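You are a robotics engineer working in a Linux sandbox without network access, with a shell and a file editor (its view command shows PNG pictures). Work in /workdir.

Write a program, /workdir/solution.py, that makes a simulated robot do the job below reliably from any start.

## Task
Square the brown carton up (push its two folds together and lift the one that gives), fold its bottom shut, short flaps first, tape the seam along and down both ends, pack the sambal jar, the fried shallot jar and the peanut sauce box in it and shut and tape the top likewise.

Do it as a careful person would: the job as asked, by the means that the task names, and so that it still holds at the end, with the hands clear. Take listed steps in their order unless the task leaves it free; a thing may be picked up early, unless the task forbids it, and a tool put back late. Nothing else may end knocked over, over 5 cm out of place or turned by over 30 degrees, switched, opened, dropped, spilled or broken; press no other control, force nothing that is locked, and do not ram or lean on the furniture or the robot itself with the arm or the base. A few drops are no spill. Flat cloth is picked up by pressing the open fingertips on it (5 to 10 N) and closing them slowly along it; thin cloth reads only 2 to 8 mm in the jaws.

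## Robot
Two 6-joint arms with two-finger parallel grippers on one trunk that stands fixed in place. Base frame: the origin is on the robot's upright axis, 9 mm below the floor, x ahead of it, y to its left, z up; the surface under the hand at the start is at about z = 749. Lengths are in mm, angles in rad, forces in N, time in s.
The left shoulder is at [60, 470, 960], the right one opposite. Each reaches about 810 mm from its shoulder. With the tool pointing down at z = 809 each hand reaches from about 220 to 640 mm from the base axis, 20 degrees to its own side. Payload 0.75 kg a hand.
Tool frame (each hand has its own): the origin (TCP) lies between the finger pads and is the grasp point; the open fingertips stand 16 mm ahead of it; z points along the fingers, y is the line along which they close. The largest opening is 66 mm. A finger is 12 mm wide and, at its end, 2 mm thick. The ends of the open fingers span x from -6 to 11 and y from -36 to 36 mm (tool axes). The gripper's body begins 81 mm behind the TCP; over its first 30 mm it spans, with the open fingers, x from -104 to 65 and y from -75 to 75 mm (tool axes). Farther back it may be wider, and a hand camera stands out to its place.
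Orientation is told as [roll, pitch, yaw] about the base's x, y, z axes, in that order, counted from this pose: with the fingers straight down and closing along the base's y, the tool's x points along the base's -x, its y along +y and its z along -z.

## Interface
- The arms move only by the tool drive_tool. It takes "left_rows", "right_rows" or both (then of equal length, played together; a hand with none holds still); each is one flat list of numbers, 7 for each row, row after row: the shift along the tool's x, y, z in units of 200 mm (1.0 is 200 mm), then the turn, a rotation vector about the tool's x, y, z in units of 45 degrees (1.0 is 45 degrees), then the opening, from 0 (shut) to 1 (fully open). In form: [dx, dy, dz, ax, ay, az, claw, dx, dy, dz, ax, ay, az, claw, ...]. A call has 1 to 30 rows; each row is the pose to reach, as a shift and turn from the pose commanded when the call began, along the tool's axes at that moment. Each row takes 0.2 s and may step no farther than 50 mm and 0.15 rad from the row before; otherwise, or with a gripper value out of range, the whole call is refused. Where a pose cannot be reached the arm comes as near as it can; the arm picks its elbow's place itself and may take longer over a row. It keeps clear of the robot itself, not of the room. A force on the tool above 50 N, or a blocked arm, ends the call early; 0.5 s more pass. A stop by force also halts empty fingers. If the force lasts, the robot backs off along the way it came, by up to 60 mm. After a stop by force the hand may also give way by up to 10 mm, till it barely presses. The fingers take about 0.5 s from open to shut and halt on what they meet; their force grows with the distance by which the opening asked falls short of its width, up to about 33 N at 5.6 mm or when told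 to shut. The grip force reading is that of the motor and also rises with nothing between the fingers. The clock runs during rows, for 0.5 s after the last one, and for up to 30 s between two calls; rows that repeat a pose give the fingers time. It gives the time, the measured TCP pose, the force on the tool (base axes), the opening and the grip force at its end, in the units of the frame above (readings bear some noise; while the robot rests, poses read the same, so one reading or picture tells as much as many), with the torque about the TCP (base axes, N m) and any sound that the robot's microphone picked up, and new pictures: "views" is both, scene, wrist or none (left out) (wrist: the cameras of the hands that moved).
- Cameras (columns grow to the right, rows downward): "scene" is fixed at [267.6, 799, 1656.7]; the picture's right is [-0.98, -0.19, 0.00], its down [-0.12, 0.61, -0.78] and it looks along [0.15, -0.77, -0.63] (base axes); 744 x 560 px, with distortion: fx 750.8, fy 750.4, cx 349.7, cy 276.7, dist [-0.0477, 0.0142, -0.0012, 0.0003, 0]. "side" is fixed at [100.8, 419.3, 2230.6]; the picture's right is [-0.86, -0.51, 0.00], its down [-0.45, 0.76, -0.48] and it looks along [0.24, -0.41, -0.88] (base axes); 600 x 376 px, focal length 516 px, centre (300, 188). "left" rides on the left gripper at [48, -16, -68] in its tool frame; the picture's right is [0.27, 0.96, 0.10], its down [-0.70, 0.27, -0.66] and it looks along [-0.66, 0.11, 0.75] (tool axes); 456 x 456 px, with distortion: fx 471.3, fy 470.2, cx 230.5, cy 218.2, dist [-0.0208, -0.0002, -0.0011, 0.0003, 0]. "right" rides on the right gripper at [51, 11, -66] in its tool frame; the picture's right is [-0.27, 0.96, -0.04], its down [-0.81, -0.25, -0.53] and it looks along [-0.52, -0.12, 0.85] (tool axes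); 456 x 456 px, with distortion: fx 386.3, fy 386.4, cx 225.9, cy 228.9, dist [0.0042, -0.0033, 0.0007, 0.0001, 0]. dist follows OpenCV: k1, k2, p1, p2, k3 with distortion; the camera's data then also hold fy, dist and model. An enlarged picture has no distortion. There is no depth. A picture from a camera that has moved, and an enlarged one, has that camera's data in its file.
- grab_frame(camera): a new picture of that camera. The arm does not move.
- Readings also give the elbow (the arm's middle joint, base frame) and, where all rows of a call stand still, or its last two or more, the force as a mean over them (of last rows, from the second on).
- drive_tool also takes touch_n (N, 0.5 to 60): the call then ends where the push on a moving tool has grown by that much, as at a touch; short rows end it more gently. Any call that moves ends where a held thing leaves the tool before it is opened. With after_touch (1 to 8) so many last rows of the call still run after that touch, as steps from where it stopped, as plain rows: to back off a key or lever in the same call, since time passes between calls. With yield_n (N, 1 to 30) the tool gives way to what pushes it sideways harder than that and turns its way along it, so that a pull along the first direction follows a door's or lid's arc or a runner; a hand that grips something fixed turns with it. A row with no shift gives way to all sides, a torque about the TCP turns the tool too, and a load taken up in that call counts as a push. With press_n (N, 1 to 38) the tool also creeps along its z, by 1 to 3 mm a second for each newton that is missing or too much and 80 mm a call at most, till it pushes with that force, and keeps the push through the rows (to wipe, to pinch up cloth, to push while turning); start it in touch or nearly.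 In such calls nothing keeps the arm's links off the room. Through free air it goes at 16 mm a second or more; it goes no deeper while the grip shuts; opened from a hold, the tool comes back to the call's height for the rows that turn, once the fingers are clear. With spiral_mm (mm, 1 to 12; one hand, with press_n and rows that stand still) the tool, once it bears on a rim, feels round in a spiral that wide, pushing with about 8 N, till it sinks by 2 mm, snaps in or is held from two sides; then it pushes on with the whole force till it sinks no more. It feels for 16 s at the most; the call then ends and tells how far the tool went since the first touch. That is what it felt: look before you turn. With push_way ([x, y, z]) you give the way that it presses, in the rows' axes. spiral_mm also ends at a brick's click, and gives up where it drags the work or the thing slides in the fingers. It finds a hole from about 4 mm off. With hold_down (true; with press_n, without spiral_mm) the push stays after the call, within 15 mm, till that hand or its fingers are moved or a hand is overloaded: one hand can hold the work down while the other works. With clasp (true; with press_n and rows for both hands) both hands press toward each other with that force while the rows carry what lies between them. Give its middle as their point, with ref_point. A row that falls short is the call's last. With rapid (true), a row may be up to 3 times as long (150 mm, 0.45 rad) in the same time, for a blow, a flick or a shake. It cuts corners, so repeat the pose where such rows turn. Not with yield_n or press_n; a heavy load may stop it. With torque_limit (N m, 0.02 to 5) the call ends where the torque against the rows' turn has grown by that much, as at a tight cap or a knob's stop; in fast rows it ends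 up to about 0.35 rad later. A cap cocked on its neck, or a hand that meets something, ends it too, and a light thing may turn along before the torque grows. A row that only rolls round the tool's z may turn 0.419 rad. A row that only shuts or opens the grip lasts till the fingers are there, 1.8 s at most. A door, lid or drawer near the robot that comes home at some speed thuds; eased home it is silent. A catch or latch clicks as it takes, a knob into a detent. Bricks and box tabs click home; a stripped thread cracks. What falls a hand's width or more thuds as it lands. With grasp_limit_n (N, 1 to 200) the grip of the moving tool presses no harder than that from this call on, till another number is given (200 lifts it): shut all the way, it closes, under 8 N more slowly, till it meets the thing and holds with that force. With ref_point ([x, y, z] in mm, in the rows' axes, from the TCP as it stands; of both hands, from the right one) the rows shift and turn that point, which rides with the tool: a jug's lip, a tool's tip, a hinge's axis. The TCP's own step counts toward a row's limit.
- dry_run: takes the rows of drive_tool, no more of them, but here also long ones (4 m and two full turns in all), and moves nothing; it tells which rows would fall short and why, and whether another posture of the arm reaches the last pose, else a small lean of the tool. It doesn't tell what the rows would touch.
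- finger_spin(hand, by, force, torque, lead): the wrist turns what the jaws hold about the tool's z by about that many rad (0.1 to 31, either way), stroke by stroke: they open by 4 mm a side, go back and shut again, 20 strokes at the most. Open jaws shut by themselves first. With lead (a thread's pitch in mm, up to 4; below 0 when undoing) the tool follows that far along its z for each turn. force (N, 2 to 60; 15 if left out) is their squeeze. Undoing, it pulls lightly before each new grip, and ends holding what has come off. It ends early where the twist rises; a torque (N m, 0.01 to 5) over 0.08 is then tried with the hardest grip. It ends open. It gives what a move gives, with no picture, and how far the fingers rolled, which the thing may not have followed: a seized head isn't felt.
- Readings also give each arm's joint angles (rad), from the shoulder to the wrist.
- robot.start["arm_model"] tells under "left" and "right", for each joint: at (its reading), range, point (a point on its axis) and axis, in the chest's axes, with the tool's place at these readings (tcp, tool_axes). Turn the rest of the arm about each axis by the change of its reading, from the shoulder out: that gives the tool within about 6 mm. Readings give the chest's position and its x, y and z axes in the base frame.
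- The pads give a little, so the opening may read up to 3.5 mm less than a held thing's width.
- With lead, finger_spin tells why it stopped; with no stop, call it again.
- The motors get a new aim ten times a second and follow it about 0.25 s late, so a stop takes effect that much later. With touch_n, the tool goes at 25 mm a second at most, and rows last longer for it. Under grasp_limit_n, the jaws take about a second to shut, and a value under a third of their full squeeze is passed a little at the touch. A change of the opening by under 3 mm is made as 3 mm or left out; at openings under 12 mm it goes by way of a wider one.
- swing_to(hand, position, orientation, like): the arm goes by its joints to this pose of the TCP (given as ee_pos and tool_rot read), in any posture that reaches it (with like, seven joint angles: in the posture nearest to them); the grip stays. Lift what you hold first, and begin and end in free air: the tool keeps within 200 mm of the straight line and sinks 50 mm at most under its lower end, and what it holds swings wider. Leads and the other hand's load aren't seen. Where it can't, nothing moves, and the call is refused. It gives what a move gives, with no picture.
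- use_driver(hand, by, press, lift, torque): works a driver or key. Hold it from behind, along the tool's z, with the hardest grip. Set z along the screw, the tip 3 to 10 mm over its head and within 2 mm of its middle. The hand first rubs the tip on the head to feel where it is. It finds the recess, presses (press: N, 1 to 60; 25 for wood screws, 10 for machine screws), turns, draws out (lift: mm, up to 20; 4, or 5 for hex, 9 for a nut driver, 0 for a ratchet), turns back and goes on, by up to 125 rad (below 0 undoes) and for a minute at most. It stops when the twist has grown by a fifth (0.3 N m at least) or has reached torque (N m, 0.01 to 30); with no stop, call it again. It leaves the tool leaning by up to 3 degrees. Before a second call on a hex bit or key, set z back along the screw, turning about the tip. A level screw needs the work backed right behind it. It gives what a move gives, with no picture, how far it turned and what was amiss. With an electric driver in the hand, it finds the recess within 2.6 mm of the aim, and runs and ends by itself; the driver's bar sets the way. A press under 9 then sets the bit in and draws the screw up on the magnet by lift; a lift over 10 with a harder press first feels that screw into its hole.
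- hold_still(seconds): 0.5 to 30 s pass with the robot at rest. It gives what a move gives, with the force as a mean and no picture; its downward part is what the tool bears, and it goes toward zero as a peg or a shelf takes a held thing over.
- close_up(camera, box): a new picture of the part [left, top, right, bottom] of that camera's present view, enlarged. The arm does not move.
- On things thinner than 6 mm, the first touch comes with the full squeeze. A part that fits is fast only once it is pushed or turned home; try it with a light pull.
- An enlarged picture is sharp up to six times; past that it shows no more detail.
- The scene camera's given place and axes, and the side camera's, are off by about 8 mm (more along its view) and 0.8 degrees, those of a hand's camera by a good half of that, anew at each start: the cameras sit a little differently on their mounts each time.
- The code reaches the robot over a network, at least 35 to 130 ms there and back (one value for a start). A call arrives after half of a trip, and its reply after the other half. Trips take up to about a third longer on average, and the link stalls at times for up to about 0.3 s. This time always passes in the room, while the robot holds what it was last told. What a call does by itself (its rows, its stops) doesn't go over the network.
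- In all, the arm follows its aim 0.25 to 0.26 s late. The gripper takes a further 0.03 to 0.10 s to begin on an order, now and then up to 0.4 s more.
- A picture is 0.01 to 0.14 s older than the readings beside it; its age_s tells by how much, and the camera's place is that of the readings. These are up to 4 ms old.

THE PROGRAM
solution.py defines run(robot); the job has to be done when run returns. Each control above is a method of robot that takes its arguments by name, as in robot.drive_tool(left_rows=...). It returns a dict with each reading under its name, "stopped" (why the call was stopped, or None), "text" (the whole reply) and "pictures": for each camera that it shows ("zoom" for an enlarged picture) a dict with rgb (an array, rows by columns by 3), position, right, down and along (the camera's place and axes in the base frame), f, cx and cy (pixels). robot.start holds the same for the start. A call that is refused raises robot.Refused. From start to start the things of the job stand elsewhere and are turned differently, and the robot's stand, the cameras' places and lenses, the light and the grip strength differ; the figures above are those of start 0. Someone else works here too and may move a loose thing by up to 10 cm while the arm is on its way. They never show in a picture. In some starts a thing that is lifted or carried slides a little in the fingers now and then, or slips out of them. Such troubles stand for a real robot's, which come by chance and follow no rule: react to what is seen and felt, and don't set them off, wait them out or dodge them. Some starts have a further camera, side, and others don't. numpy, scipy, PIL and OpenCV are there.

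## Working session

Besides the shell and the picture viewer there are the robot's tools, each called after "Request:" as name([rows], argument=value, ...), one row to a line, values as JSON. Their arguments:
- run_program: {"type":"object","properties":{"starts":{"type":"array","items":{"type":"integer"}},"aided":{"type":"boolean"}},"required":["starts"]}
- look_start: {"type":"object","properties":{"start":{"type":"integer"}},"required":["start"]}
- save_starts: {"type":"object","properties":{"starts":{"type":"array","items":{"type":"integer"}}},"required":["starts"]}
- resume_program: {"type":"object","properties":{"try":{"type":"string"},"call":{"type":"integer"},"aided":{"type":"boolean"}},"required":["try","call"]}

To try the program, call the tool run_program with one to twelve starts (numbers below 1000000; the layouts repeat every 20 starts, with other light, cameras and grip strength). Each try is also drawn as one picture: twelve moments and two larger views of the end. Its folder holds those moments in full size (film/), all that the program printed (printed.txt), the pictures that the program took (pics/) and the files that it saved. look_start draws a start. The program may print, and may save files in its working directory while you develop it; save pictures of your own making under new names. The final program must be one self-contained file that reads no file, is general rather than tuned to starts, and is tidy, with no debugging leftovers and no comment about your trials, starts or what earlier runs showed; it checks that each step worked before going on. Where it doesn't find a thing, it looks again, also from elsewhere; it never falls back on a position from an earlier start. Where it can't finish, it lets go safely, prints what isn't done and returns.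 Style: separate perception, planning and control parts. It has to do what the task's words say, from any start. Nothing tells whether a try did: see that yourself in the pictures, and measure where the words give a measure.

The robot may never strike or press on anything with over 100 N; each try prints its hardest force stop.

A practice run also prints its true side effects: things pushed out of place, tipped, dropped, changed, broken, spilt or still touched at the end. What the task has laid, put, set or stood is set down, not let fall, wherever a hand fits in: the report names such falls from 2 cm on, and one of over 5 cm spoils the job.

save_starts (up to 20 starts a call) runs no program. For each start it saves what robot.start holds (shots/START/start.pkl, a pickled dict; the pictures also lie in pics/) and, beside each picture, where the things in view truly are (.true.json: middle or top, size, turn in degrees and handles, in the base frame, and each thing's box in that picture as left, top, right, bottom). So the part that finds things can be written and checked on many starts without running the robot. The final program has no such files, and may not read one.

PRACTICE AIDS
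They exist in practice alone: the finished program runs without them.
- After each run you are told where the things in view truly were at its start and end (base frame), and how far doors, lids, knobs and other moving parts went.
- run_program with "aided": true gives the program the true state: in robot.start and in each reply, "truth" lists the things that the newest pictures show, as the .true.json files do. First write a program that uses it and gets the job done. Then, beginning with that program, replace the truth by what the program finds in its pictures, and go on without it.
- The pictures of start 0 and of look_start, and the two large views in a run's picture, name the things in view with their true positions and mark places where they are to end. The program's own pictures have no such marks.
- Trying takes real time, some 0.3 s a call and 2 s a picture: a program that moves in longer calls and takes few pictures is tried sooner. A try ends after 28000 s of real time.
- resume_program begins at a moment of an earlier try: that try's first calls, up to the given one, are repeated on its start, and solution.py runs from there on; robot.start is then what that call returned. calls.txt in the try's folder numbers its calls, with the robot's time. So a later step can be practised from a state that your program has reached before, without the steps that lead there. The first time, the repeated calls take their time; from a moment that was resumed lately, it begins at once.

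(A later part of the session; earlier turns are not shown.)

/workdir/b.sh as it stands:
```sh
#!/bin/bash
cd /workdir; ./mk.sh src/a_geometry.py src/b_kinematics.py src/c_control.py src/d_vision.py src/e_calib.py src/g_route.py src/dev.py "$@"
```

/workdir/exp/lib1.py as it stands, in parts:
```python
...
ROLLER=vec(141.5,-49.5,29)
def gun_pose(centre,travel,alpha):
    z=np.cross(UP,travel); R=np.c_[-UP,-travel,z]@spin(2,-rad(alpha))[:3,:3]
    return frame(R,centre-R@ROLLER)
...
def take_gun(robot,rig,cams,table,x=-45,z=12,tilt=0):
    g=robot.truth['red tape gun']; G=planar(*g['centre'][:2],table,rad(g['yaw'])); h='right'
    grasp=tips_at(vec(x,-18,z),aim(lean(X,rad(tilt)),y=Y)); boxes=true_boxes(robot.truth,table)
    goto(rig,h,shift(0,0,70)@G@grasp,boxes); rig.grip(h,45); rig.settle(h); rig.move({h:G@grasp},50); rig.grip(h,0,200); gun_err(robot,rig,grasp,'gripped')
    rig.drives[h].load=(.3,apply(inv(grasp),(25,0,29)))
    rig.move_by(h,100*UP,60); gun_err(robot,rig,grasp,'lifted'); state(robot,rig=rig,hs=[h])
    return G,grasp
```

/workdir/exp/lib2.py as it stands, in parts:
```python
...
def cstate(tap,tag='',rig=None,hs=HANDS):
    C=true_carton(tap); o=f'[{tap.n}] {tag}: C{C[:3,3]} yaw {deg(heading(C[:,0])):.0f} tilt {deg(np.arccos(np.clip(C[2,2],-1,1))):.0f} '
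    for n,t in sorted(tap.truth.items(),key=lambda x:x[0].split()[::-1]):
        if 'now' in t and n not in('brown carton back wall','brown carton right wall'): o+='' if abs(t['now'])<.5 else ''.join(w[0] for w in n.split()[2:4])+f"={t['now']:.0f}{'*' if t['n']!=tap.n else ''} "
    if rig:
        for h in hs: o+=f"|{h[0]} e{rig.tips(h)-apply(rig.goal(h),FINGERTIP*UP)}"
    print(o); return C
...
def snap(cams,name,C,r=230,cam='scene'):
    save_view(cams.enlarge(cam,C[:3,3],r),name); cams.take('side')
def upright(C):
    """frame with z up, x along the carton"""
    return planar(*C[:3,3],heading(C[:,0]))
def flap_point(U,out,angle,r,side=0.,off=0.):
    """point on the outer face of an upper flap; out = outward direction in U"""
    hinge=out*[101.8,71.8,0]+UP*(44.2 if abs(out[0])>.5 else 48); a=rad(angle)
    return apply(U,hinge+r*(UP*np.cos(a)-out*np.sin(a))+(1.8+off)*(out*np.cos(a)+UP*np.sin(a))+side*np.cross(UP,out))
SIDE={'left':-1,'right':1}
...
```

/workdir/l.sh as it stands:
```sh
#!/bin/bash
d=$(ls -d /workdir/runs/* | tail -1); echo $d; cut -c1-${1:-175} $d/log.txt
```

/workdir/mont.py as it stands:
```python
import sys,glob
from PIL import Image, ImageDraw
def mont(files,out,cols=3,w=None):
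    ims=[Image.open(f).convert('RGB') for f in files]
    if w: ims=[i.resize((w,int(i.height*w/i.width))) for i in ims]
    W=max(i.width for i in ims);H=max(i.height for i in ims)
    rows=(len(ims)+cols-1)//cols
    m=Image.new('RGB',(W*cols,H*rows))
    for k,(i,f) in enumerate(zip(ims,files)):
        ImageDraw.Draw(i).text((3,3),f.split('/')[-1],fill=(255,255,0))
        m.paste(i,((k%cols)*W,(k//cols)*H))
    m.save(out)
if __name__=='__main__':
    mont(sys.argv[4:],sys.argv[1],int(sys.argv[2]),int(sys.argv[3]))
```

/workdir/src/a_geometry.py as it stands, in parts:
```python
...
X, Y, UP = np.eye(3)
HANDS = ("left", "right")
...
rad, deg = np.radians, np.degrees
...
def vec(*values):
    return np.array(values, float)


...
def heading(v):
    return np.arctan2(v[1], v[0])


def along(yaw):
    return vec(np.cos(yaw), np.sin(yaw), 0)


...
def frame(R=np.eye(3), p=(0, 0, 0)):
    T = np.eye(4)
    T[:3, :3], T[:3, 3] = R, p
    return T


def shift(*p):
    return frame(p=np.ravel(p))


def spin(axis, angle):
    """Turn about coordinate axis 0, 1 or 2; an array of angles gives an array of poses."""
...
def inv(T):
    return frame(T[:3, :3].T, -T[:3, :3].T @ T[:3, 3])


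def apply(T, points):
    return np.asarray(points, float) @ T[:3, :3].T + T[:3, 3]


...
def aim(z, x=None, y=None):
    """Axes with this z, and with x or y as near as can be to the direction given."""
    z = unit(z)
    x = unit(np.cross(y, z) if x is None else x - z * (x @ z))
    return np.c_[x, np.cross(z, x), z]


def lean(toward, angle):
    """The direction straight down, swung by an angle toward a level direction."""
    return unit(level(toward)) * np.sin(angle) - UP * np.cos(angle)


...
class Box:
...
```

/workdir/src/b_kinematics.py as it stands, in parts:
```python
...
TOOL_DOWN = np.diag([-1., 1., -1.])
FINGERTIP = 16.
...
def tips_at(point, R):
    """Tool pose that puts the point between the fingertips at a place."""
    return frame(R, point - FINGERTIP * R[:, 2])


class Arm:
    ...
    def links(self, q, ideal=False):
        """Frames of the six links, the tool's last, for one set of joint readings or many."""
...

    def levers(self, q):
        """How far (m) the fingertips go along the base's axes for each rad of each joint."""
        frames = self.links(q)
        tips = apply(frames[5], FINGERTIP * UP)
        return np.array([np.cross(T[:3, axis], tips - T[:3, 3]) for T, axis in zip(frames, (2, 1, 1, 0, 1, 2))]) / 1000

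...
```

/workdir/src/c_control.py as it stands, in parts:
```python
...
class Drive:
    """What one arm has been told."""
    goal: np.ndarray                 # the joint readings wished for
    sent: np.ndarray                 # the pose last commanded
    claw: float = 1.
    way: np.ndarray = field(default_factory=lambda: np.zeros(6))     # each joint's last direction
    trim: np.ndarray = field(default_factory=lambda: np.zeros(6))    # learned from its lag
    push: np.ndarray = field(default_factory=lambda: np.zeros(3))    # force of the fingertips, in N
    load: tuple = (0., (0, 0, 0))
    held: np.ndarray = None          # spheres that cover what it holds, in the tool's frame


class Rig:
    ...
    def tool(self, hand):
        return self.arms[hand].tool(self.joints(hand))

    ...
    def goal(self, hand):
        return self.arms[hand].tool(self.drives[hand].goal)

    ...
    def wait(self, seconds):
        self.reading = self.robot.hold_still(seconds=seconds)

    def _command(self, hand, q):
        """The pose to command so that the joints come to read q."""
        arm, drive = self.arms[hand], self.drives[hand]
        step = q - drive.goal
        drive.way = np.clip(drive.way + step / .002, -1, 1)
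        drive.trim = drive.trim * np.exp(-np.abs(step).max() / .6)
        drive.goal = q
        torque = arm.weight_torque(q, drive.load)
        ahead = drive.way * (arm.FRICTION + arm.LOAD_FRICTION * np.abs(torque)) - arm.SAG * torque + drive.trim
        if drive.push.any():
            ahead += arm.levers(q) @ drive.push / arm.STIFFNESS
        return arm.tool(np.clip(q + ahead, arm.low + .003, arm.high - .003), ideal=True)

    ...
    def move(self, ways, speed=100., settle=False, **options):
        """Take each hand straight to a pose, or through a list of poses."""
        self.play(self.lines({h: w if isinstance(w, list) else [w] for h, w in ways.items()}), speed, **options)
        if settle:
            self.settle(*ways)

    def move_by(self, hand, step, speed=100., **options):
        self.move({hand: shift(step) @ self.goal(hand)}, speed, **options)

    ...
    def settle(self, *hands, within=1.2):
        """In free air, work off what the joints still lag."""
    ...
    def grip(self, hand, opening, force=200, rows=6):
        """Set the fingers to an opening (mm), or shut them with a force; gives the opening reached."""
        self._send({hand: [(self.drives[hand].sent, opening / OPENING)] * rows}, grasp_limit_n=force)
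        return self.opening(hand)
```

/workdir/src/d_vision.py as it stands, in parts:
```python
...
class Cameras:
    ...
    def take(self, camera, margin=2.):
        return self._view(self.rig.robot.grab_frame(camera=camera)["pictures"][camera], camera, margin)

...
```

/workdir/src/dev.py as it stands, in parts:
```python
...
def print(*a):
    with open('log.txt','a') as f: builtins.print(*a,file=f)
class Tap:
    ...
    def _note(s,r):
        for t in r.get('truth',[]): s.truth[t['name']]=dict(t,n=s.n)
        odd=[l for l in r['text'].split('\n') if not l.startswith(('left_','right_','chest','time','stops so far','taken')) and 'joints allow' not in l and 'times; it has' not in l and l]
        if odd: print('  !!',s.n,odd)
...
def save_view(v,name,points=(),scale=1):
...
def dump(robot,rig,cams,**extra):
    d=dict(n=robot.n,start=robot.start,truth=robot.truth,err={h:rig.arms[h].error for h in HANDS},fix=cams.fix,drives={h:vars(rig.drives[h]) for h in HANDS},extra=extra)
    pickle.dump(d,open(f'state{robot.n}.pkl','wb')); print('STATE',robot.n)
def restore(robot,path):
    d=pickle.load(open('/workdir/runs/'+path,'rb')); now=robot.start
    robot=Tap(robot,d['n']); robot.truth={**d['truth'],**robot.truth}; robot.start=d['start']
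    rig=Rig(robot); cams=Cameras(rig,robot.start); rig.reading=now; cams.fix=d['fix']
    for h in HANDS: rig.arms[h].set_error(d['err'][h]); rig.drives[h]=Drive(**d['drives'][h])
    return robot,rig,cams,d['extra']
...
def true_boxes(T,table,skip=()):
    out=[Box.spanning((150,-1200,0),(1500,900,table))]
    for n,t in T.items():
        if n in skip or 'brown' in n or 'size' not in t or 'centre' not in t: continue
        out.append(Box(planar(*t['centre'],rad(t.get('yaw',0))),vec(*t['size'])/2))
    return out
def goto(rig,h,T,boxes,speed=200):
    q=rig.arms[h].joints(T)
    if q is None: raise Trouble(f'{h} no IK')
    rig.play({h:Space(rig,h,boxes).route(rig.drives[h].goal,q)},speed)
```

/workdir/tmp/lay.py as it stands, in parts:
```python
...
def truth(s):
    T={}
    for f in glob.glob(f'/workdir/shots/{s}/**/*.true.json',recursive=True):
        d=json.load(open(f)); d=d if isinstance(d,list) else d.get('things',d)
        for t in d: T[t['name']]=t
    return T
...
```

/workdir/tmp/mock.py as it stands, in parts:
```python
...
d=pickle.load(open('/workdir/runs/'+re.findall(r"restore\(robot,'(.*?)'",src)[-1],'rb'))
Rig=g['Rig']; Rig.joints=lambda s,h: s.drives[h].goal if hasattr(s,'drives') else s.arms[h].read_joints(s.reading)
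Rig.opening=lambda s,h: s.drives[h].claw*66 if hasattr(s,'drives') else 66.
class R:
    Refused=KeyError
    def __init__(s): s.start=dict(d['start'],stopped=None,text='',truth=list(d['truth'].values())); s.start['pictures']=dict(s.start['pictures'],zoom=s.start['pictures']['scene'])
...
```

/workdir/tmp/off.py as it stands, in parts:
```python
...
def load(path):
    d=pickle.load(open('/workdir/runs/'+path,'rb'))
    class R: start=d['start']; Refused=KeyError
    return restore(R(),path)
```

```bash
cd /workdir && ./l.sh | tail -n +9 | grep -v -e ' in:' -e over: -e l0: -e l30:; python3 mont.py tmp/m.png 2 500 runs/034*/f_*.png 2>/dev/null
```

```text
[129] l50: C[397.5   5.3 866.2] yaw -82 tilt 180 bb=46 lb=95 rb=96 bt=-5 ft=7 lw=90 |r e[-4.2  4.  -0.6]
[130] l75: C[390.3   6.1 869.3] yaw -81 tilt 177 bb=67 lb=96 rb=95 bt=-1 ft=7 lw=92 |r e[-16.7  20.2   4.2]
[134] open: C[389.    6.5 866.7] yaw -82 tilt 180 bb=38 lb=93 rb=92 ft=4 lw=91 |r e[-15.9  15.6  -3.7]
[135] off: C[411.8  84.  866.7] yaw -76 tilt 180 bb=33 lb=87 rb=82 ft=1 lw=92 |r e[-0.6 -0.9 -1.8]
[138] s100: C[412.5  84.  866.7] yaw -77 tilt 180 bb=33 lb=108 rb=108 bt=0 ft=1 lw=92 |r e[ 3.5 -1.   1.3]
[141] l50: C[411.5  84.5 866.7] yaw -77 tilt 180 bb=33 fb=51 lb=99 rb=98 ft=2 lw=91 |r e[-3.3  2.7 -0.3]
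[142] l75: C[404.2  83.2 866.5] yaw -78 tilt 180 bb=33 fb=71 lb=89 rb=98 ft=5 lw=92 |r e[-19.6  17.1  -2.2]
[144] open: C[411.   84.  866.6] yaw -79 tilt 180 bb=33 fb=41 lb=93 rb=98 bt=5 ft=-0 lw=92 |r e[-12.5   8.   -2.6]
[145] off: C[410.   66.  866.7] yaw -72 tilt 180 bb=33 fb=39 lb=85 rb=86 bt=1 lw=90 |r e[ 1.2 -0.4  0.1]
STATE 147
[154] yaw: C[407.4  68.2 879.2] yaw -72 tilt 180 bb=33 fb=37 lb=85 rb=86 bt=1 lw=90 |l e[-1.2  0.7 -1.8]|r e[-2.6  1.  -1.1]
[155] yaw: C[407.7  27.8 880.3] yaw -59 tilt 180 bb=33 fb=37 lb=85 rb=85 bt=1 lw=90 |l e[ 0.1  3.3 -0.4]|r e[-3.   2.8 -0.4]
[156] yaw: C[407.2 -15.5 879.7] yaw -45 tilt 180 bb=33 fb=37 lb=85 rb=85 bt=1 lw=90 |l e[-0.9  2.6 -1.2]|r e[-2.5  2.5 -0.9]
[159] off: C[409.  -17.2 866.7] yaw -45 tilt 180 bb=33 fb=37 lb=85 rb=85 bt=1 lw=90 |l e[-0.4  0.4  0.5]|r e[ 0.1 -0.2  1.1]
STATE 159
```

```bash
cd /workdir
cat > exp/e23.py <<'EOF'
def run(robot):
    robot,rig,cams,x=restore(robot,'034_start11/state159.pkl'); table=x['blank'][2,3]; cams.take('side')
    C=cstate(robot,'start'); U=upright(C); u=U[:3,0]; w=U[:3,1]
    boxes=true_boxes(robot.truth,table)+[Box(C,vec(104,74,110))]
    def pose(h,a,off=0):
        s=-SIDE[h]; l=np.interp(a,[30,90],[50,35])
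        return tips_at(flap_point(U,s*Y,a,45,off=off+4),aim(lean(-s*along(rad(75)),rad(l)),x=-UP))
    def force(h,a,f):
        s=-SIDE[h]; return -f*(s*w*np.cos(rad(a))+UP*np.sin(rad(a)))
    for h in HANDS:
        rig.grip(h,0); goto(rig,h,pose(h,33,25),boxes)
    rig.settle(*HANDS)
    for a,f in ((33,0),(45,2),(60,4),(75,5),(90,5),(95,7)):
        rig.move({h:pose(h,a) for h in HANDS},50,push={h:force(h,a,f) for h in HANDS}); cstate(robot,f'at {a} {f}',rig)
    rig.wait(15)
    for a,f in ((75,3),(50,0)): rig.move({h:pose(h,a) for h in HANDS},50,push={h:force(h,a,f) for h in HANDS})
    rig.move({h:shift(70*UP-100*SIDE[h]*Y)@rig.goal(h) for h in HANDS}); C=cstate(robot,'off')
    boxes=true_boxes(robot.truth,table)+[Box(C,vec(104,74,110))]
    goto(rig,'right',frame(TOOL_DOWN,(300,-600,1060)),boxes); cams.take('scene'); print('red tape gun' in robot.truth)
    G,grasp=take_gun(robot,rig,cams,table)
    snap(cams,'a1',C); dump(robot,rig,cams,**x,G=G,grasp=grasp)
EOF
./b.sh exp/lib1.py exp/lib2.py exp/e23.py; python3 tmp/mock.py; cat exp/e10.py | head -20
```

```text
mock ok
def run(robot):
    robot,rig,cams,x=restore(robot,'015_start11/state73.pkl'); table=x['blank'][2,3]
    cams.take('scene'); g=robot.truth['red tape gun']; print(g); G=planar(*g['centre'][:2],table,rad(g['yaw']))
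    boxes=true_boxes(robot.truth,table); h='right'; back=inv(cams.mount(h)); V=[]; sp=Space(rig,h,boxes)
    for i,(tg,ray,d) in enumerate([((0,0,30),(0,0,-1),340),((100,0,30),(0,0,-1),210),((100,0,30),(0,-1,-.6),200),((100,0,30),(0,1,-.6),200),((110,0,30),(-.6,-.3,-1),200),((-30,0,30),(.3,-1,-.7),260),((-30,0,30),(.3,1,-.7),260),((110,0,30),(.5,-1,-1),150)]):
        ray=G[:3,:3]@unit(ray); c=[]
        for a in np.arange(0,6.28,.3):
            q=rig.arms[h].joints(frame(aim(ray,x=X+.01*Y),apply(G,tg)-d*ray)@spin(2,a)@back)
            if q is not None and sp.clearance(q)>10 and rig.arms[h].unfolded(q) and abs(q[3])<2 and abs(q[5])<2.5: c.append(q)
        if not c: print('none',i); continue
        q=max(c,key=lambda q:min(rig.arms[h].leeway(q),.4)-.1*abs(q[5])-.1*abs(q[3]))
        try: rig.play({h:sp.route(rig.drives[h].goal,q)},200)
        except Trouble as e: print(e); continue
        v=cams.take(h); save_view(v,f'g{i}'); V.append({k:w for k,w in vars(v).items() if k!='colour'})
    pickle.dump((G,V),open('gun.pkl','wb'))
```

Request:
resume_program(try="034_start11", call=159, aided=true)

```text
start 11: the program ran to its end; ended at 435 s after 28 calls; force stops 0; side effects: tape gun is still touched; picture: runs/035_start11/film.png
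truly, at the start (base frame, mm): brown carton middle [401.0, -71.0, 749.0], turned -68.0 degrees; sambal jar middle [391.0, 219.0, 785.0], turned -80.0 degrees; brown carton inside top [362.0, -87.0, 821.0], turned -68.0 degrees; fried shallot jar middle [372.0, 146.0, 785.0], turned -81.0 degrees; peanut sauce box middle [507.0, 186.0, 768.0], turned 49.0 degrees; brown carton left bottom flap middle [316.0, -73.0, 756.0], turned to 0.0 degrees (shut 90.0, open 0.0); brown carton front bottom flap middle [324.0, -102.0, 749.0], turned to 0.0 degrees (shut 90.0, open 0.0); brown carton left top flap middle [464.0, -13.0, 756.0], turned to 0.0 degrees (shut 90.0, open 0.0); brown carton left wall middle [390.0, -43.0, 756.0], turned to 2.0 degrees (shut 90.0, open 0.0); brown carton back bottom flap middle [376.0, -232.0, 758.0], turned to 0.0 degrees (shut 90.0, open 0.0); brown carton front top flap middle [479.0, -40.0, 749.0], turned to 0.0 degrees (shut 90.0, open 0.0); brown carton back wall middle [453.0, -201.0, 758.0], turned to 178.0 degrees (shut 90.0, open 0.0); brown carton back top flap middle [531.0, -170.0, 758.0], turned to 0.0 degrees (shut 90.0, open 0.0)
truly, at the end (base frame, mm): brown carton middle [359.0, -67.0, 867.0], turned -45.0 degrees; sambal jar middle [386.0, 420.0, 785.0], turned -80.0 degrees; fried shallot jar middle [310.0, 422.0, 785.0], turned -81.0 degrees; peanut sauce box middle [470.0, 403.0, 768.0], turned 0.0 degrees; red tape gun middle [520.0, -501.0, 873.0], turned -2.0 degrees; brown carton back bottom flap middle [441.0, 15.0, 937.0], turned to 52.0 degrees (shut 90.0, open 0.0); brown carton left bottom flap middle [363.0, 31.0, 913.0], turned to 86.9 degrees (shut 90.0, open 0.0); brown carton back wall middle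 [461.0, 35.0, 867.0], turned to 90.1 degrees (shut 90.0, open 0.0); brown carton front bottom flap middle [379.0, -47.0, 937.0], turned to 52.0 degrees (shut 90.0, open 0.0); brown carton left wall middle [338.0, 56.0, 867.0], turned to 89.9 degrees (shut 90.0, open 0.0); brown carton right bottom flap middle [457.0, -63.0, 913.0], turned to 86.9 degrees (shut 90.0, open 0.0); brown carton back top flap middle [460.0, 34.0, 783.0], turned to 1.4 degrees (shut 90.0, open 0.0); brown carton right wall middle [482.0, -88.0, 867.0], turned to 89.9 degrees (shut 90.0, open 0.0); brown carton left top flap middle [338.0, 56.0, 787.0], turned to -0.0 degrees (shut 90.0, open 0.0); brown carton front top flap middle [359.0, -67.0, 783.0], turned to -0.4 degrees (shut 90.0, open 0.0)
truly, parts that move: brown carton left bottom flap turns from 90 (shut) to 0 (open) degrees: 0 at the start, 0 to 108.4 on the way, 86.9 at the end; brown carton front bottom flap turns from 90 (shut) to 0 (open) degrees: 0 at the start, 0 to 90.3 on the way, 52 at the end; brown carton left top flap turns from 90 (shut) to 0 (open) degrees: 0 at the start, 0 to 0 on the way, -0 at the end; brown carton left wall turns from 90 (shut) to 0 (open) degrees: 2 at the start, 2 to 92.4 on the way, 89.9 at the end; brown carton back bottom flap turns from 90 (shut) to 0 (open) degrees: 0 at the start, 0 to 90.3 on the way, 52 at the end; brown carton front top flap turns from 90 (shut) to 0 (open) degrees: 0 at the start, -2.9 to 7.6 on the way, -0.4 at the end; brown carton back wall turns from 90 (shut) to 0 (open) degrees: 178 at the start, 87.6 to 178 on the way, 90.1 at the end; brown carton back top flap turns from 90 (shut) to 0 (open) degrees: 0 at the start, -4.9 to 4.7 on the way, 1.4 at the end
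```

```bash
cd /workdir && ./l.sh; ls runs/017_start11/*.png; python3 mont.py tmp/m.png 3 456 runs/017_start11/g[1-4].png runs/017_start11/g7.png 2>/dev/null || python3 mont.py tmp/m.png 3 456 runs/017_start11/g?.png
```

```text
/workdir/runs/035_start11
[160] start: C[409.  -17.2 866.7] yaw -45 tilt 180 bb=33 fb=37 lb=85 rb=85 bt=1 lw=90 
[168] at 33 0: C[409.  -17.2 866.7] yaw -45 tilt 180 bb=33 fb=37 lb=85 rb=85 bt=1 lw=90 |l e[0.1 0.4 1.6]|r e[ 0.2 -1.  -0.7]
[169] at 45 2: C[410.  -16.8 866.7] yaw -45 tilt 180 bb=40 fb=41 lb=86 rb=86 bt=1 lw=90 |l e[-0.9 -0.4  0.9]|r e[ 0.5 -0.2 -1. ]
[170] at 60 4: C[410.  -16.5 866.7] yaw -45 tilt 180 bb=56 fb=58 lb=88 rb=87 bt=1 lw=90 |l e[-0.2 -0.3  1.1]|r e[-0.1 -0.7 -1.1]
[171] at 75 5: C[410.6 -16.  866.7] yaw -45 tilt 180 bb=72 fb=74 lb=89 rb=89 bt=2 ft=-1 lw=90 |l e[0.9 0.9 1.3]|r e[-0.1 -0.4 -0.3]
[172] at 90 5: C[411.6 -15.  866.7] yaw -45 tilt 180 bb=85 fb=90 lb=90 rb=90 bt=3 ft=-2 lw=90 |l e[2.5 2.2 3.6]|r e[-0.1 -0.2  1.6]
[173] at 95 7: C[412.  -14.  866.5] yaw -45 tilt 180 bb=90 fb=90 lb=90 rb=90 bt=4 ft=-3 lw=90 |l e[3.5 2.8 3.6]|r e[0.6 0.4 5.1]
[177] off: C[410.  -16.  866.7] yaw -45 tilt 180 bb=52 fb=52 lb=87 rb=87 bt=1 lw=90 
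True
   gun gripped centre [ 0.5 -0.3  0.2] handle [0.  1.5 0.6] tilt 0 open 21.6 24.0 M [-0.19, 0.14, -0.03]
   gun lifted centre [ 0.6 -0.8  0.1] handle [ 0.2  1.2 -0.1] tilt 0 open 21.6 23.9 M [-0.12, 0.18, 0.05]
[185] : carton [359, -67, 867] yaw -45 tilt 90 bbf=52 fbf=52 lbf=87 rbf=87 btf=1 bw=90 lw=90 rw=90 |r e[-2.9  2.  -3.1] F[-1, -1, -11] o21.6
STATE 187
runs/017_start11/film.png
runs/017_start11/g0.png
runs/017_start11/g1.png
runs/017_start11/g2.png
runs/017_start11/g3.png
runs/017_start11/g5.png
runs/017_start11/g6.png
```

View /workdir/tmp/m.png

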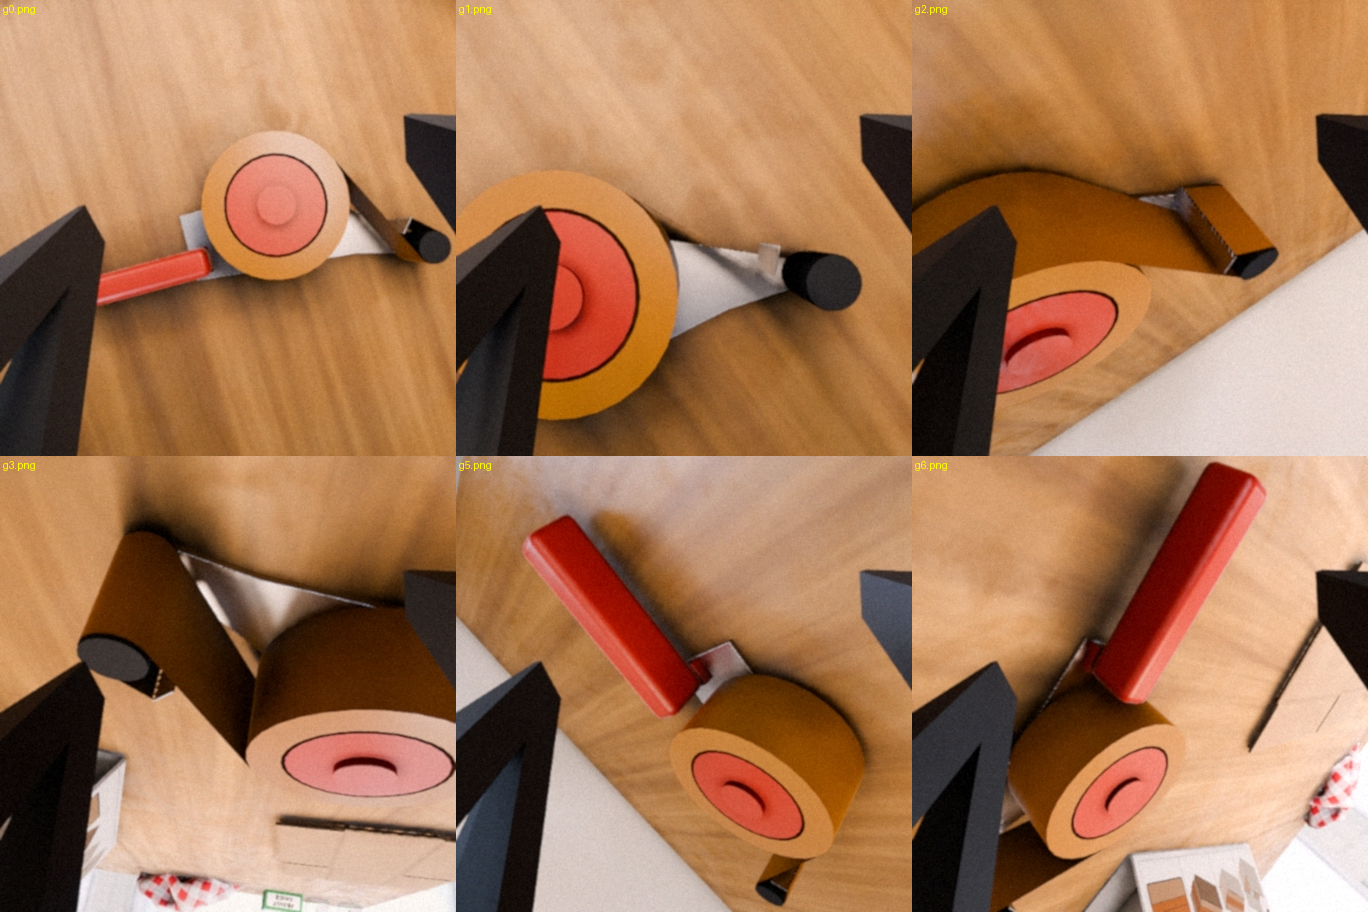

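```bash
cd /workdir && cat >> exp/lib2.py <<'EOF'
def roller_at(s,leg=45):
    """roller centre (u,z) and outward normal, s mm along the tape"""
    R=12; q=R*np.pi/2; L=207.2
    if s<leg: return vec(103.6+R,0,51.6-leg+s),X
    s-=leg
    if s<q: n=vec(np.cos(s/R),0,np.sin(s/R)); return vec(103.6,0,51.6)+R*n,n
    s-=q
    if s<L: return vec(103.6-s,0,51.6+R),UP
    s-=L
    if s<q: n=vec(-np.sin(s/R),0,np.cos(s/R)); return vec(-103.6,0,51.6)+R*n,n
    return vec(-103.6-R,0,51.6-(s-q)),-X
def roll(robot,rig,U,grasp,ss,alpha,f,pull=0,off=0,speed=30,hs=HANDS):
    P=[]
    for s in ss:
        c,n=roller_at(s); P.append(gun_pose(apply(U,c+off*n),-U[:3,0],alpha)@grasp)
    rig.move({'right':P},speed,push={'right':U[:3,:3]@(-f*n+pull*np.cross(n,Y))}); cstate(robot,f's{s} a{alpha}',rig,hs)
EOF
cat > exp/e24.py <<'EOF'
def run(robot):
    robot,rig,cams,x=restore(robot,'035_start11/state187.pkl'); table=x['blank'][2,3]; cams.take('side'); grasp=x['grasp']
    rig.drives['right'].load=(.4,rig.drives['right'].load[1])
    C=cstate(robot,'start'); U=upright(C); u=U[:3,0]; w=U[:3,1]
    boxes=true_boxes(robot.truth,table,('red tape gun',))+[Box(C,vec(104,74,100))]
    L=lambda uu,z: U@tips_at(vec(uu,0,51.6+z),aim(lean(X,rad(20)),x=X))
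    rig.grip('left',66); goto(rig,'left',L(0,55),boxes); rig.settle('left')
    rig.move({'left':L(0,2)},40,push={'left':-14*UP}); C=cstate(robot,'held',rig,['left']); U=upright(C)
    rig.drives['right'].held=np.array([(*apply(inv(grasp),p[:3]),p[3]) for p in ((36,9.5,29,62),(135,-42,29,35),(100,-25,29,35),(-130,-18,29,28),(-90,-18,29,28))])
    c,n=roller_at(0); goto(rig,'right',gun_pose(apply(U,c+25*n),-u,0)@grasp,boxes,150); rig.settle('right'); dump(robot,rig,cams,**x,U=U)
    roll(robot,rig,U,grasp,[0],0,0); roll(robot,rig,U,grasp,[0],0,7); rig.wait(2); save_view(cams.take('right'),'a0'); cams.take('side')
    roll(robot,rig,U,grasp,[25],0,7); roll(robot,rig,U,grasp,[45],0,7); save_view(cams.take('right'),'a1'); cams.take('side')
    roll(robot,rig,U,grasp,[50,55],0,7); roll(robot,rig,U,grasp,[60,65],0,7); roll(robot,rig,U,grasp,[105],0,8); save_view(cams.take('right'),'a2'); snap(cams,'a3',shift(60*u+40*UP)@C,130)
    dump(robot,rig,cams,**x,U=U)
EOF
./b.sh exp/lib1.py exp/lib2.py exp/e24.py; python3 tmp/mock.py
```

```text
mock ok
```

Request:
resume_program(try="035_start11", call=187, aided=true)

```text
start 11: the program ran to its end; ended at 469 s after 21 calls; force stops 0; side effects: carton back bottom is still touched; carton front bottom is still touched; tape gun is still touched; picture: runs/036_start11/film.png
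truly, at the start (base frame, mm): brown carton middle [401.0, -71.0, 749.0], turned -68.0 degrees; sambal jar middle [391.0, 219.0, 785.0], turned -80.0 degrees; brown carton inside top [362.0, -87.0, 821.0], turned -68.0 degrees; fried shallot jar middle [372.0, 146.0, 785.0], turned -81.0 degrees; peanut sauce box middle [507.0, 186.0, 768.0], turned 49.0 degrees; brown carton left bottom flap middle [316.0, -73.0, 756.0], turned to 0.0 degrees (shut 90.0, open 0.0); brown carton front bottom flap middle [324.0, -102.0, 749.0], turned to 0.0 degrees (shut 90.0, open 0.0); brown carton left top flap middle [464.0, -13.0, 756.0], turned to 0.0 degrees (shut 90.0, open 0.0); brown carton left wall middle [390.0, -43.0, 756.0], turned to 2.0 degrees (shut 90.0, open 0.0); brown carton back bottom flap middle [376.0, -232.0, 758.0], turned to 0.0 degrees (shut 90.0, open 0.0); brown carton front top flap middle [479.0, -40.0, 749.0], turned to 0.0 degrees (shut 90.0, open 0.0); brown carton back wall middle [453.0, -201.0, 758.0], turned to 178.0 degrees (shut 90.0, open 0.0); brown carton back top flap middle [531.0, -170.0, 758.0], turned to 0.0 degrees (shut 90.0, open 0.0)
truly, at the end (base frame, mm): brown carton middle [358.0, -67.0, 867.0], turned -45.0 degrees; sambal jar middle [386.0, 420.0, 785.0], turned -80.0 degrees; brown carton inside top [409.0, -17.0, 909.0], turned -45.0 degrees; fried shallot jar middle [310.0, 422.0, 785.0], turned -81.0 degrees; peanut sauce box middle [470.0, 403.0, 768.0], turned 0.0 degrees; brown carton back bottom flap middle [435.0, 9.0, 915.0], turned to 89.2 degrees (shut 90.0, open 0.0); brown carton front bottom flap middle [384.0, -42.0, 915.0], turned to 90.0 degrees (shut 90.0, open 0.0); brown carton left bottom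 flap middle [362.0, 30.0, 911.0], turned to 89.7 degrees (shut 90.0, open 0.0); red tape gun middle [507.0, -116.0, 1051.0], turned -55.0 degrees; brown carton right bottom flap middle [456.0, -63.0, 911.0], turned to 89.7 degrees (shut 90.0, open 0.0); brown carton back wall middle [460.0, 34.0, 867.0], turned to 90.1 degrees (shut 90.0, open 0.0); brown carton left wall middle [337.0, 55.0, 867.0], turned to 89.9 degrees (shut 90.0, open 0.0); brown carton right wall middle [481.0, -88.0, 867.0], turned to 89.9 degrees (shut 90.0, open 0.0); brown carton back top flap middle [459.0, 34.0, 783.0], turned to 1.0 degrees (shut 90.0, open 0.0); brown carton front top flap middle [359.0, -67.0, 783.0], turned to 0.6 degrees (shut 90.0, open 0.0); brown carton left top flap middle [337.0, 55.0, 787.0], turned to -0.0 degrees (shut 90.0, open 0.0)
truly, parts that move: brown carton left bottom flap turns from 90 (shut) to 0 (open) degrees: 0 at the start, 0 to 90 on the way, 89.7 at the end; brown carton front bottom flap turns from 90 (shut) to 0 (open) degrees: 0 at the start, 0 to 90.3 on the way, 90 at the end; brown carton left top flap turns from 90 (shut) to 0 (open) degrees: 0 at the start, 0 to 0 on the way, -0 at the end; brown carton left wall turns from 90 (shut) to 0 (open) degrees: 2 at the start, 2 to 90 on the way, 89.9 at the end; brown carton back bottom flap turns from 90 (shut) to 0 (open) degrees: 0 at the start, 0 to 90.3 on the way, 89.2 at the end; brown carton front top flap turns from 90 (shut) to 0 (open) degrees: 0 at the start, -2.9 to 0.6 on the way, 0.6 at the end; brown carton back wall turns from 90 (shut) to 0 (open) degrees: 178 at the start, 90 to 178 on the way, 90.1 at the end; brown carton back top flap turns from 90 (shut) to 0 (open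) degrees: 0 at the start, 0 to 4.1 on the way, 1 at the end
```

```bash
cd /workdir && ./l.sh; python3 mont.py tmp/m.png 4 400 runs/036_start11/a?.png
```

```text
/workdir/runs/036_start11
[188] start: C[410.  -16.  866.7] yaw -45 tilt 180 bb=52 fb=52 lb=87 rb=87 bt=1 lw=90 
[191] held: C[409.2 -16.9 866.7] yaw -45 tilt 180 bb=89 fb=90 lb=90 rb=90 bt=1 ft=1 lw=90 |l e[-0.8  2.8 -3.5]
STATE 193
[194] s0 a0: C[409.2 -16.9 866.7] yaw -45 tilt 180 bb=89 fb=90 lb=90 rb=90 bt=1 ft=1 lw=90 |l e[-0.8  2.8 -3.6]|r e[ 2.1 -0.9 -0.8]
  !! 195 ['heard: rip']
[195] s0 a0: C[409.1 -16.9 866.7] yaw -45 tilt 180 bb=89 fb=90 lb=90 rb=90 bt=1 ft=1 lw=90 |l e[-0.8  2.8 -3.7]|r e[-15.4  18.8   0.2]
  !! 199 ['heard: rip']
[199] s25 a0: C[409.  -17.  866.7] yaw -45 tilt 180 bb=89 fb=90 lb=90 rb=90 bt=1 ft=1 lw=90 |l e[-0.9  2.8 -3.7]|r e[-16.4  19.2  -3. ]
  !! 200 ['heard: rip']
[200] s45 a0: C[409.  -16.7 866.7] yaw -45 tilt 180 bb=89 fb=90 lb=90 rb=90 bt=1 ft=1 lw=90 |l e[-0.9  2.8 -3.7]|r e[-15.8  20.2  -4.3]
[203] s55 a0: C[409.  -16.7 866.7] yaw -45 tilt 180 bb=89 fb=90 lb=90 rb=90 bt=1 ft=1 lw=90 |l e[-0.9  2.8 -3.7]|r e[-11.4  14.7 -14.6]
[204] s65 a0: C[409.  -16.7 866.7] yaw -45 tilt 180 bb=89 fb=90 lb=90 rb=90 bt=1 ft=1 lw=90 |l e[-0.9  2.8 -3.7]|r e[ -0.    1.7 -17.7]
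[205] s105 a0: C[409.  -16.7 866.7] yaw -45 tilt 180 bb=89 fb=90 lb=90 rb=90 bt=1 ft=1 lw=90 |l e[-0.9  2.8 -3.7]|r e[ 15.  -14.3 -22.8]
STATE 208
```

View /workdir/tmp/m.png

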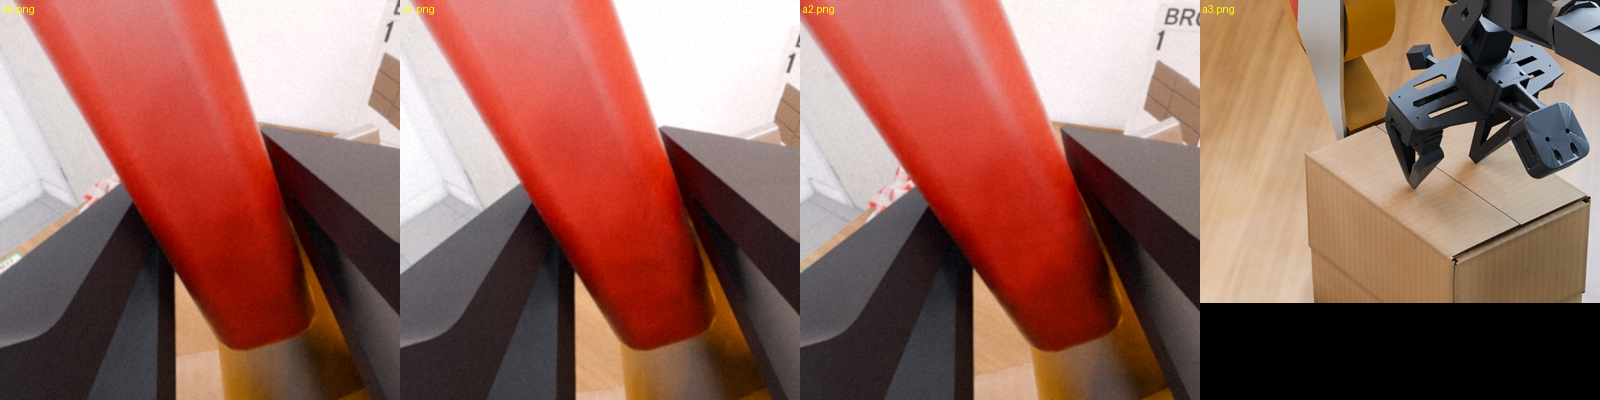

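```bash
cd /workdir && python3 - <<'EOF'
s=open('src/b_kinematics.py').read()
s=s.replace('''    def levers(self, q):
        """How far (m) the fingertips go along the base's axes for each rad of each joint."""
        frames = self.links(q)
        tips = apply(frames[5], FINGERTIP * UP)
        return np.array([np.cross(T[:3, axis], tips - T[:3, 3])''','''    def levers(self, q, point):
        """How far (m) a point of the tool goes along the base's axes for each rad of each joint."""
        frames = self.links(q)
        place = apply(frames[5], point)
        return np.array([np.cross(T[:3, axis], place - T[:3, 3])''')
open('src/b_kinematics.py','w').write(s)
s=open('src/c_control.py').read()
s=s.replace('''# force of the fingertips, in N
''','''# force, in N
    point: tuple = (0, 0, FINGERTIP)                                 # where on the tool it acts
''').replace("arm.levers(q) @","arm.levers(q, drive.point) @")
open('src/c_control.py','w').write(s)
s=open('exp/lib2.py').read()
i=s.index("def roll(")
s=s[:i]+'''def true_roller(robot,rig,grasp):
    g=robot.truth['red tape gun']; G=rig.tool('right')@inv(grasp)
    if g['n']!=robot.n: return apply(G,ROLLER)*np.nan,0
    c=apply(inv(G),g['centre']); h=apply(inv(G),g['handles'][0]); d=c-h
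    a=heading(d)-heading((93,18.5)); b=-np.arctan2(d[2],93)
    return apply(G,c+(spin(2,a)@spin(1,b))[:3,:3]@(ROLLER-[0,0,29])),deg([a,b])
def roll(robot,rig,U,grasp,ss,alpha,f,pull=0,off=0,speed=30,hs=()):
    P=[]; rig.drives['right'].point=apply(inv(grasp),ROLLER)
    for s,al in zip(ss,np.broadcast_to(alpha,len(ss))):
        c,n=roller_at(s); F=U[:3,:3]@(-f*n+pull*np.cross(n,Y)); G=gun_pose(apply(U,c+off*n),-U[:3,0],al)
        P.append(G@shift(0,1.2*(F@G[:3,1]),0)@grasp)
    rig.move({'right':P},speed,push={'right':F}); C=cstate(robot,f's{s} a{al:.0f}',rig,hs)
    r,tw=true_roller(robot,rig,grasp); V=inv(upright(C))
    print('        want',c,'true',apply(V,r),'rigid',apply(V@rig.tool('right')@inv(grasp),ROLLER),'twist',tw,'rip' if 'rip' in rig.reading['text'] else '')
'''
open('exp/lib2.py','w').write(s)
s=open('src/dev.py').read()
s=s.replace("and 'times; it has' not in l","and 'times; it has' not in l and l!='heard: rip'")
open('src/dev.py','w').write(s)
EOF
sed -i "s/'rip' if 'rip' in/'rip' if 'heard: rip' in/" exp/lib2.py
cat > exp/e25.py <<'EOF'
def run(robot):
    robot,rig,cams,x=restore(robot,'036_start11/state193.pkl'); table=x['blank'][2,3]; cams.take('side'); grasp=x['grasp']; U=x['U']; u=U[:3,0]
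    R=lambda *a,**k: roll(robot,rig,U,grasp,*a,**k)
    R([0],0,0); R([0],0,5); print(robot.truth['red tape gun'],[k for k in rig.reading if not k.startswith(('left','right'))])
    R([25],0,5,2); R([48],0,5,2); R([55],0,5,3); R([60,66],0,5,3); R([85],0,8,3); R([115],0,8,3); snap(cams,'a0',shift(60*u+40*UP)@U,130)
    print([k for k in robot.truth if 'brown' not in k])
    dump(robot,rig,cams,**x)
    rig.move({'left':shift(70*UP-20*u)@rig.goal('left')},40,push={'left':0*u}); cstate(robot,'left up')
    rig.move_by('left',vec(-60,260,30)); snap(cams,'a1',shift(60*u+40*UP)@U,130)
    dump(robot,rig,cams,**x)
EOF
./b.sh exp/lib1.py exp/lib2.py exp/e25.py; python3 tmp/mock.py
```

```text
MOCK FAIL Trouble('a way of the right hand is out of its reach') [('        want', array([82.4,  0. , 63.6]), 'true', array([136.7,  -0. ,   5.7]
[(1200, "R([25],0,5,2); R([48],0,5,2); R([55],0,5,3); R([60,66],0,5,3); R([85],0,8,3); R([115],0,8,3); snap(cams,'a0',s"), (1198, 'R=lambda *a,**k: roll(robot,rig,U,grasp,*a,**k)')]
```

Request:
resume_program(try="036_start11", call=193, aided=true)

```text
start 11: the program crashed; ended at 465 s after 8 calls; force stops 0; side effects: carton back bottom is still touched; carton front bottom is still touched; tape gun is still touched; picture: runs/037_start11/film.png
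truly, at the start (base frame, mm): brown carton middle [401.0, -71.0, 749.0], turned -68.0 degrees; sambal jar middle [391.0, 219.0, 785.0], turned -80.0 degrees; brown carton inside top [362.0, -87.0, 821.0], turned -68.0 degrees; fried shallot jar middle [372.0, 146.0, 785.0], turned -81.0 degrees; peanut sauce box middle [507.0, 186.0, 768.0], turned 49.0 degrees; brown carton left bottom flap middle [316.0, -73.0, 756.0], turned to 0.0 degrees (shut 90.0, open 0.0); brown carton front bottom flap middle [324.0, -102.0, 749.0], turned to 0.0 degrees (shut 90.0, open 0.0); brown carton left top flap middle [464.0, -13.0, 756.0], turned to 0.0 degrees (shut 90.0, open 0.0); brown carton left wall middle [390.0, -43.0, 756.0], turned to 2.0 degrees (shut 90.0, open 0.0); brown carton back bottom flap middle [376.0, -232.0, 758.0], turned to 0.0 degrees (shut 90.0, open 0.0); brown carton front top flap middle [479.0, -40.0, 749.0], turned to 0.0 degrees (shut 90.0, open 0.0); brown carton back wall middle [453.0, -201.0, 758.0], turned to 178.0 degrees (shut 90.0, open 0.0); brown carton back top flap middle [531.0, -170.0, 758.0], turned to 0.0 degrees (shut 90.0, open 0.0)
truly, at the end (base frame, mm): brown carton middle [358.0, -68.0, 867.0], turned -45.0 degrees; sambal jar middle [386.0, 420.0, 785.0], turned -80.0 degrees; brown carton inside top [409.0, -17.0, 909.0], turned -45.0 degrees; fried shallot jar middle [310.0, 422.0, 785.0], turned -81.0 degrees; peanut sauce box middle [470.0, 403.0, 768.0], turned 0.0 degrees; brown carton back bottom flap middle [434.0, 9.0, 915.0], turned to 90.3 degrees (shut 90.0, open 0.0); brown carton front bottom flap middle [383.0, -43.0, 914.0], turned to 90.3 degrees (shut 90.0, open 0.0); brown carton left bottom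 flap middle [362.0, 30.0, 911.0], turned to 90.0 degrees (shut 90.0, open 0.0); red tape gun middle [489.0, -95.0, 1068.0], turned 134.0 degrees; brown carton right bottom flap middle [456.0, -64.0, 911.0], turned to 90.0 degrees (shut 90.0, open 0.0); brown carton back wall middle [460.0, 34.0, 867.0], turned to 90.1 degrees (shut 90.0, open 0.0); brown carton left wall middle [337.0, 55.0, 867.0], turned to 89.9 degrees (shut 90.0, open 0.0); brown carton right wall middle [481.0, -89.0, 867.0], turned to 89.9 degrees (shut 90.0, open 0.0); brown carton back top flap middle [459.0, 34.0, 783.0], turned to 0.5 degrees (shut 90.0, open 0.0); brown carton front top flap middle [359.0, -67.0, 783.0], turned to 1.1 degrees (shut 90.0, open 0.0); brown carton left top flap middle [337.0, 55.0, 787.0], turned to -0.0 degrees (shut 90.0, open 0.0)
truly, parts that move: brown carton left bottom flap turns from 90 (shut) to 0 (open) degrees: 0 at the start, 0 to 90 on the way, 90 at the end; brown carton front bottom flap turns from 90 (shut) to 0 (open) degrees: 0 at the start, 0 to 90.3 on the way, 90.3 at the end; brown carton left top flap turns from 90 (shut) to 0 (open) degrees: 0 at the start, 0 to 0 on the way, -0 at the end; brown carton left wall turns from 90 (shut) to 0 (open) degrees: 2 at the start, 2 to 89.9 on the way, 89.9 at the end; brown carton back bottom flap turns from 90 (shut) to 0 (open) degrees: 0 at the start, 0 to 90.3 on the way, 90.3 at the end; brown carton front top flap turns from 90 (shut) to 0 (open) degrees: 0 at the start, -0.4 to 1.1 on the way, 1.1 at the end; brown carton back wall turns from 90 (shut) to 0 (open) degrees: 178 at the start, 90.1 to 178 on the way, 90.1 at the end; brown carton back top flap turns from 90 (shut) to 0 (open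) degrees: 0 at the start, 0 to 1.4 on the way, 0.5 at the end
Traceback (most recent call last):
  File "solution.py", line 1200, in run
    R([25],0,5,2); R([48],0,5,2); R([55],0,5,3); R([60,66],0,5,3); R([85],0,8,3); R([115],0,8,3); snap(cams,'a0',shift(60*u+40*UP)@U,130)
                                                                                  ~^^^^^^^^^^^^^
  File "solution.py", line 1198, in <lambda>
    R=lambda *a,**k: roll(robot,rig,U,grasp,*a,**k)
                     ~~~~^^^^^^^^^^^^^^^^^^^^^^^^^^
  File "solution.py", line 1193, in roll
    rig.move({'right':P},speed,push={'right':F}); C=cstate(robot,f's{s} a{al:.0f}',rig,hs)
    ~~~~~~~~^^^^^^^^^^^^^^^^^^^^^^^^^^^^^^^^^^^^
  File "solution.py", line 468, in move
    self.play(self.lines({h: w if isinstance(w, list) else [w] for h, w in ways.items()}), speed, **options)
              ~~~~~~~~~~^^^^^^^^^^^^^^^^^^^^^^^^^^^^^^^^^^^^^^^^^^^^^^^^^^^^^^^^^^^^^^^^^
  File "solution.py", line 460, in lines
    raise Trouble(f"a way of the {hand} hand is out of its reach")
<run_path>.Trouble: a way of the right hand is out of its reach
```

```bash
cd /workdir && ./l.sh 400; python3 mont.py tmp/m.png 2 500 runs/037_start11/a?.png
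```

```text
/workdir/runs/037_start11
[195] s0 a0: C[409.3 -16.9 866.7] yaw -45 tilt 180 bb=89 fb=90 lb=90 rb=90 bt=1 ft=1 lw=90 
        want [115.6   0.    6.6] true [115.3   2.4   6.2] rigid [117.6   1.2   6.1] twist [-0.5  0.1] 
[196] s0 a0: C[409.1 -16.9 866.7] yaw -45 tilt 180 bb=89 fb=90 lb=90 rb=90 bt=1 ft=1 lw=90 
        want [115.6   0.    6.6] true [112.4   4.1   4.1] rigid [97.8  2.   7.6] twist [4.5 0.5] rip
{'name': 'red tape gun', 'centre': [520.0, -123.0, 1015.0], 'size': [307.0, 125.0, 58.0], 'yaw': -36.0, 'tilt': 91, 'foot_top_z': [856.0, 1173.0], 'handles': [[502.0, -107.0, 1107.0]], 'n': 196} ['stopped', 'text', 'time', 'chest position', 'chest axes', 'heard', 'truth', 'pictures']
[197] s25 a0: C[409.  -16.9 866.7] yaw -45 tilt 180 bb=89 fb=90 lb=90 rb=90 bt=1 ft=1 lw=90 
        want [115.6   0.   31.6] true [114.2   4.8  28.3] rigid [92.7  1.7 33.5] twist [6.5 0.6] rip
[198] s48 a0: C[409.  -16.7 866.7] yaw -45 tilt 180 bb=89 fb=90 lb=90 rb=90 bt=1 ft=1 lw=90 
        want [115.2   0.   54.6] true [106.9  10.4  57.2] rigid [83.7  5.8 62.6] twist [7.2 1.1] rip
[199] s55 a0: C[409.  -16.9 866.7] yaw -45 tilt 180 bb=89 fb=90 lb=90 rb=90 bt=1 ft=1 lw=90 
        want [111.7   0.   60.5] true [103.6   7.   60.3] rigid [80.4  3.7 65.7] twist [7.  0.7] 
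[200] s66 a0: C[409.  -17.  866.7] yaw -45 tilt 180 bb=90 fb=90 lb=90 rb=90 bt=1 ft=1 lw=90 
        want [101.4   0.   63.6] true [99.   6.8 62.2] rigid [79.   0.9 66.7] twist [6.1 1.5] 
[201] s85 a0: C[409.  -17.  866.7] yaw -45 tilt 180 bb=90 fb=90 lb=90 rb=90 bt=0 ft=1 lw=90 
        want [82.4  0.  63.6] true [56.7  0.7 61.9] rigid [59.8 -1.6 63.3] twist [-0.7  0.6] ripTraceback (most recent call last):
  File "/workdir/mont.py", line 14, in <module>
    mont(sys.argv[4:],sys.argv[1],int(sys.argv[2]),int(sys.argv[3]))
    ~~~~^^^^^^^^^^^^^^^^^^^^^^^^^^^^^^^^^^^^^^^^^^^^^^^^^^^^^^^^^^^^
  File "/workdir/mont.py", line 4, in mont
    ims=[Image.open(f).convert('RGB') for f in files]
         ~~~~~~~~~~^^^
    fp = builtins.open(filename, "rb")
FileNotFoundError: [Errno 2] No such file or directory: 'runs/037_start11/a?.png'
```

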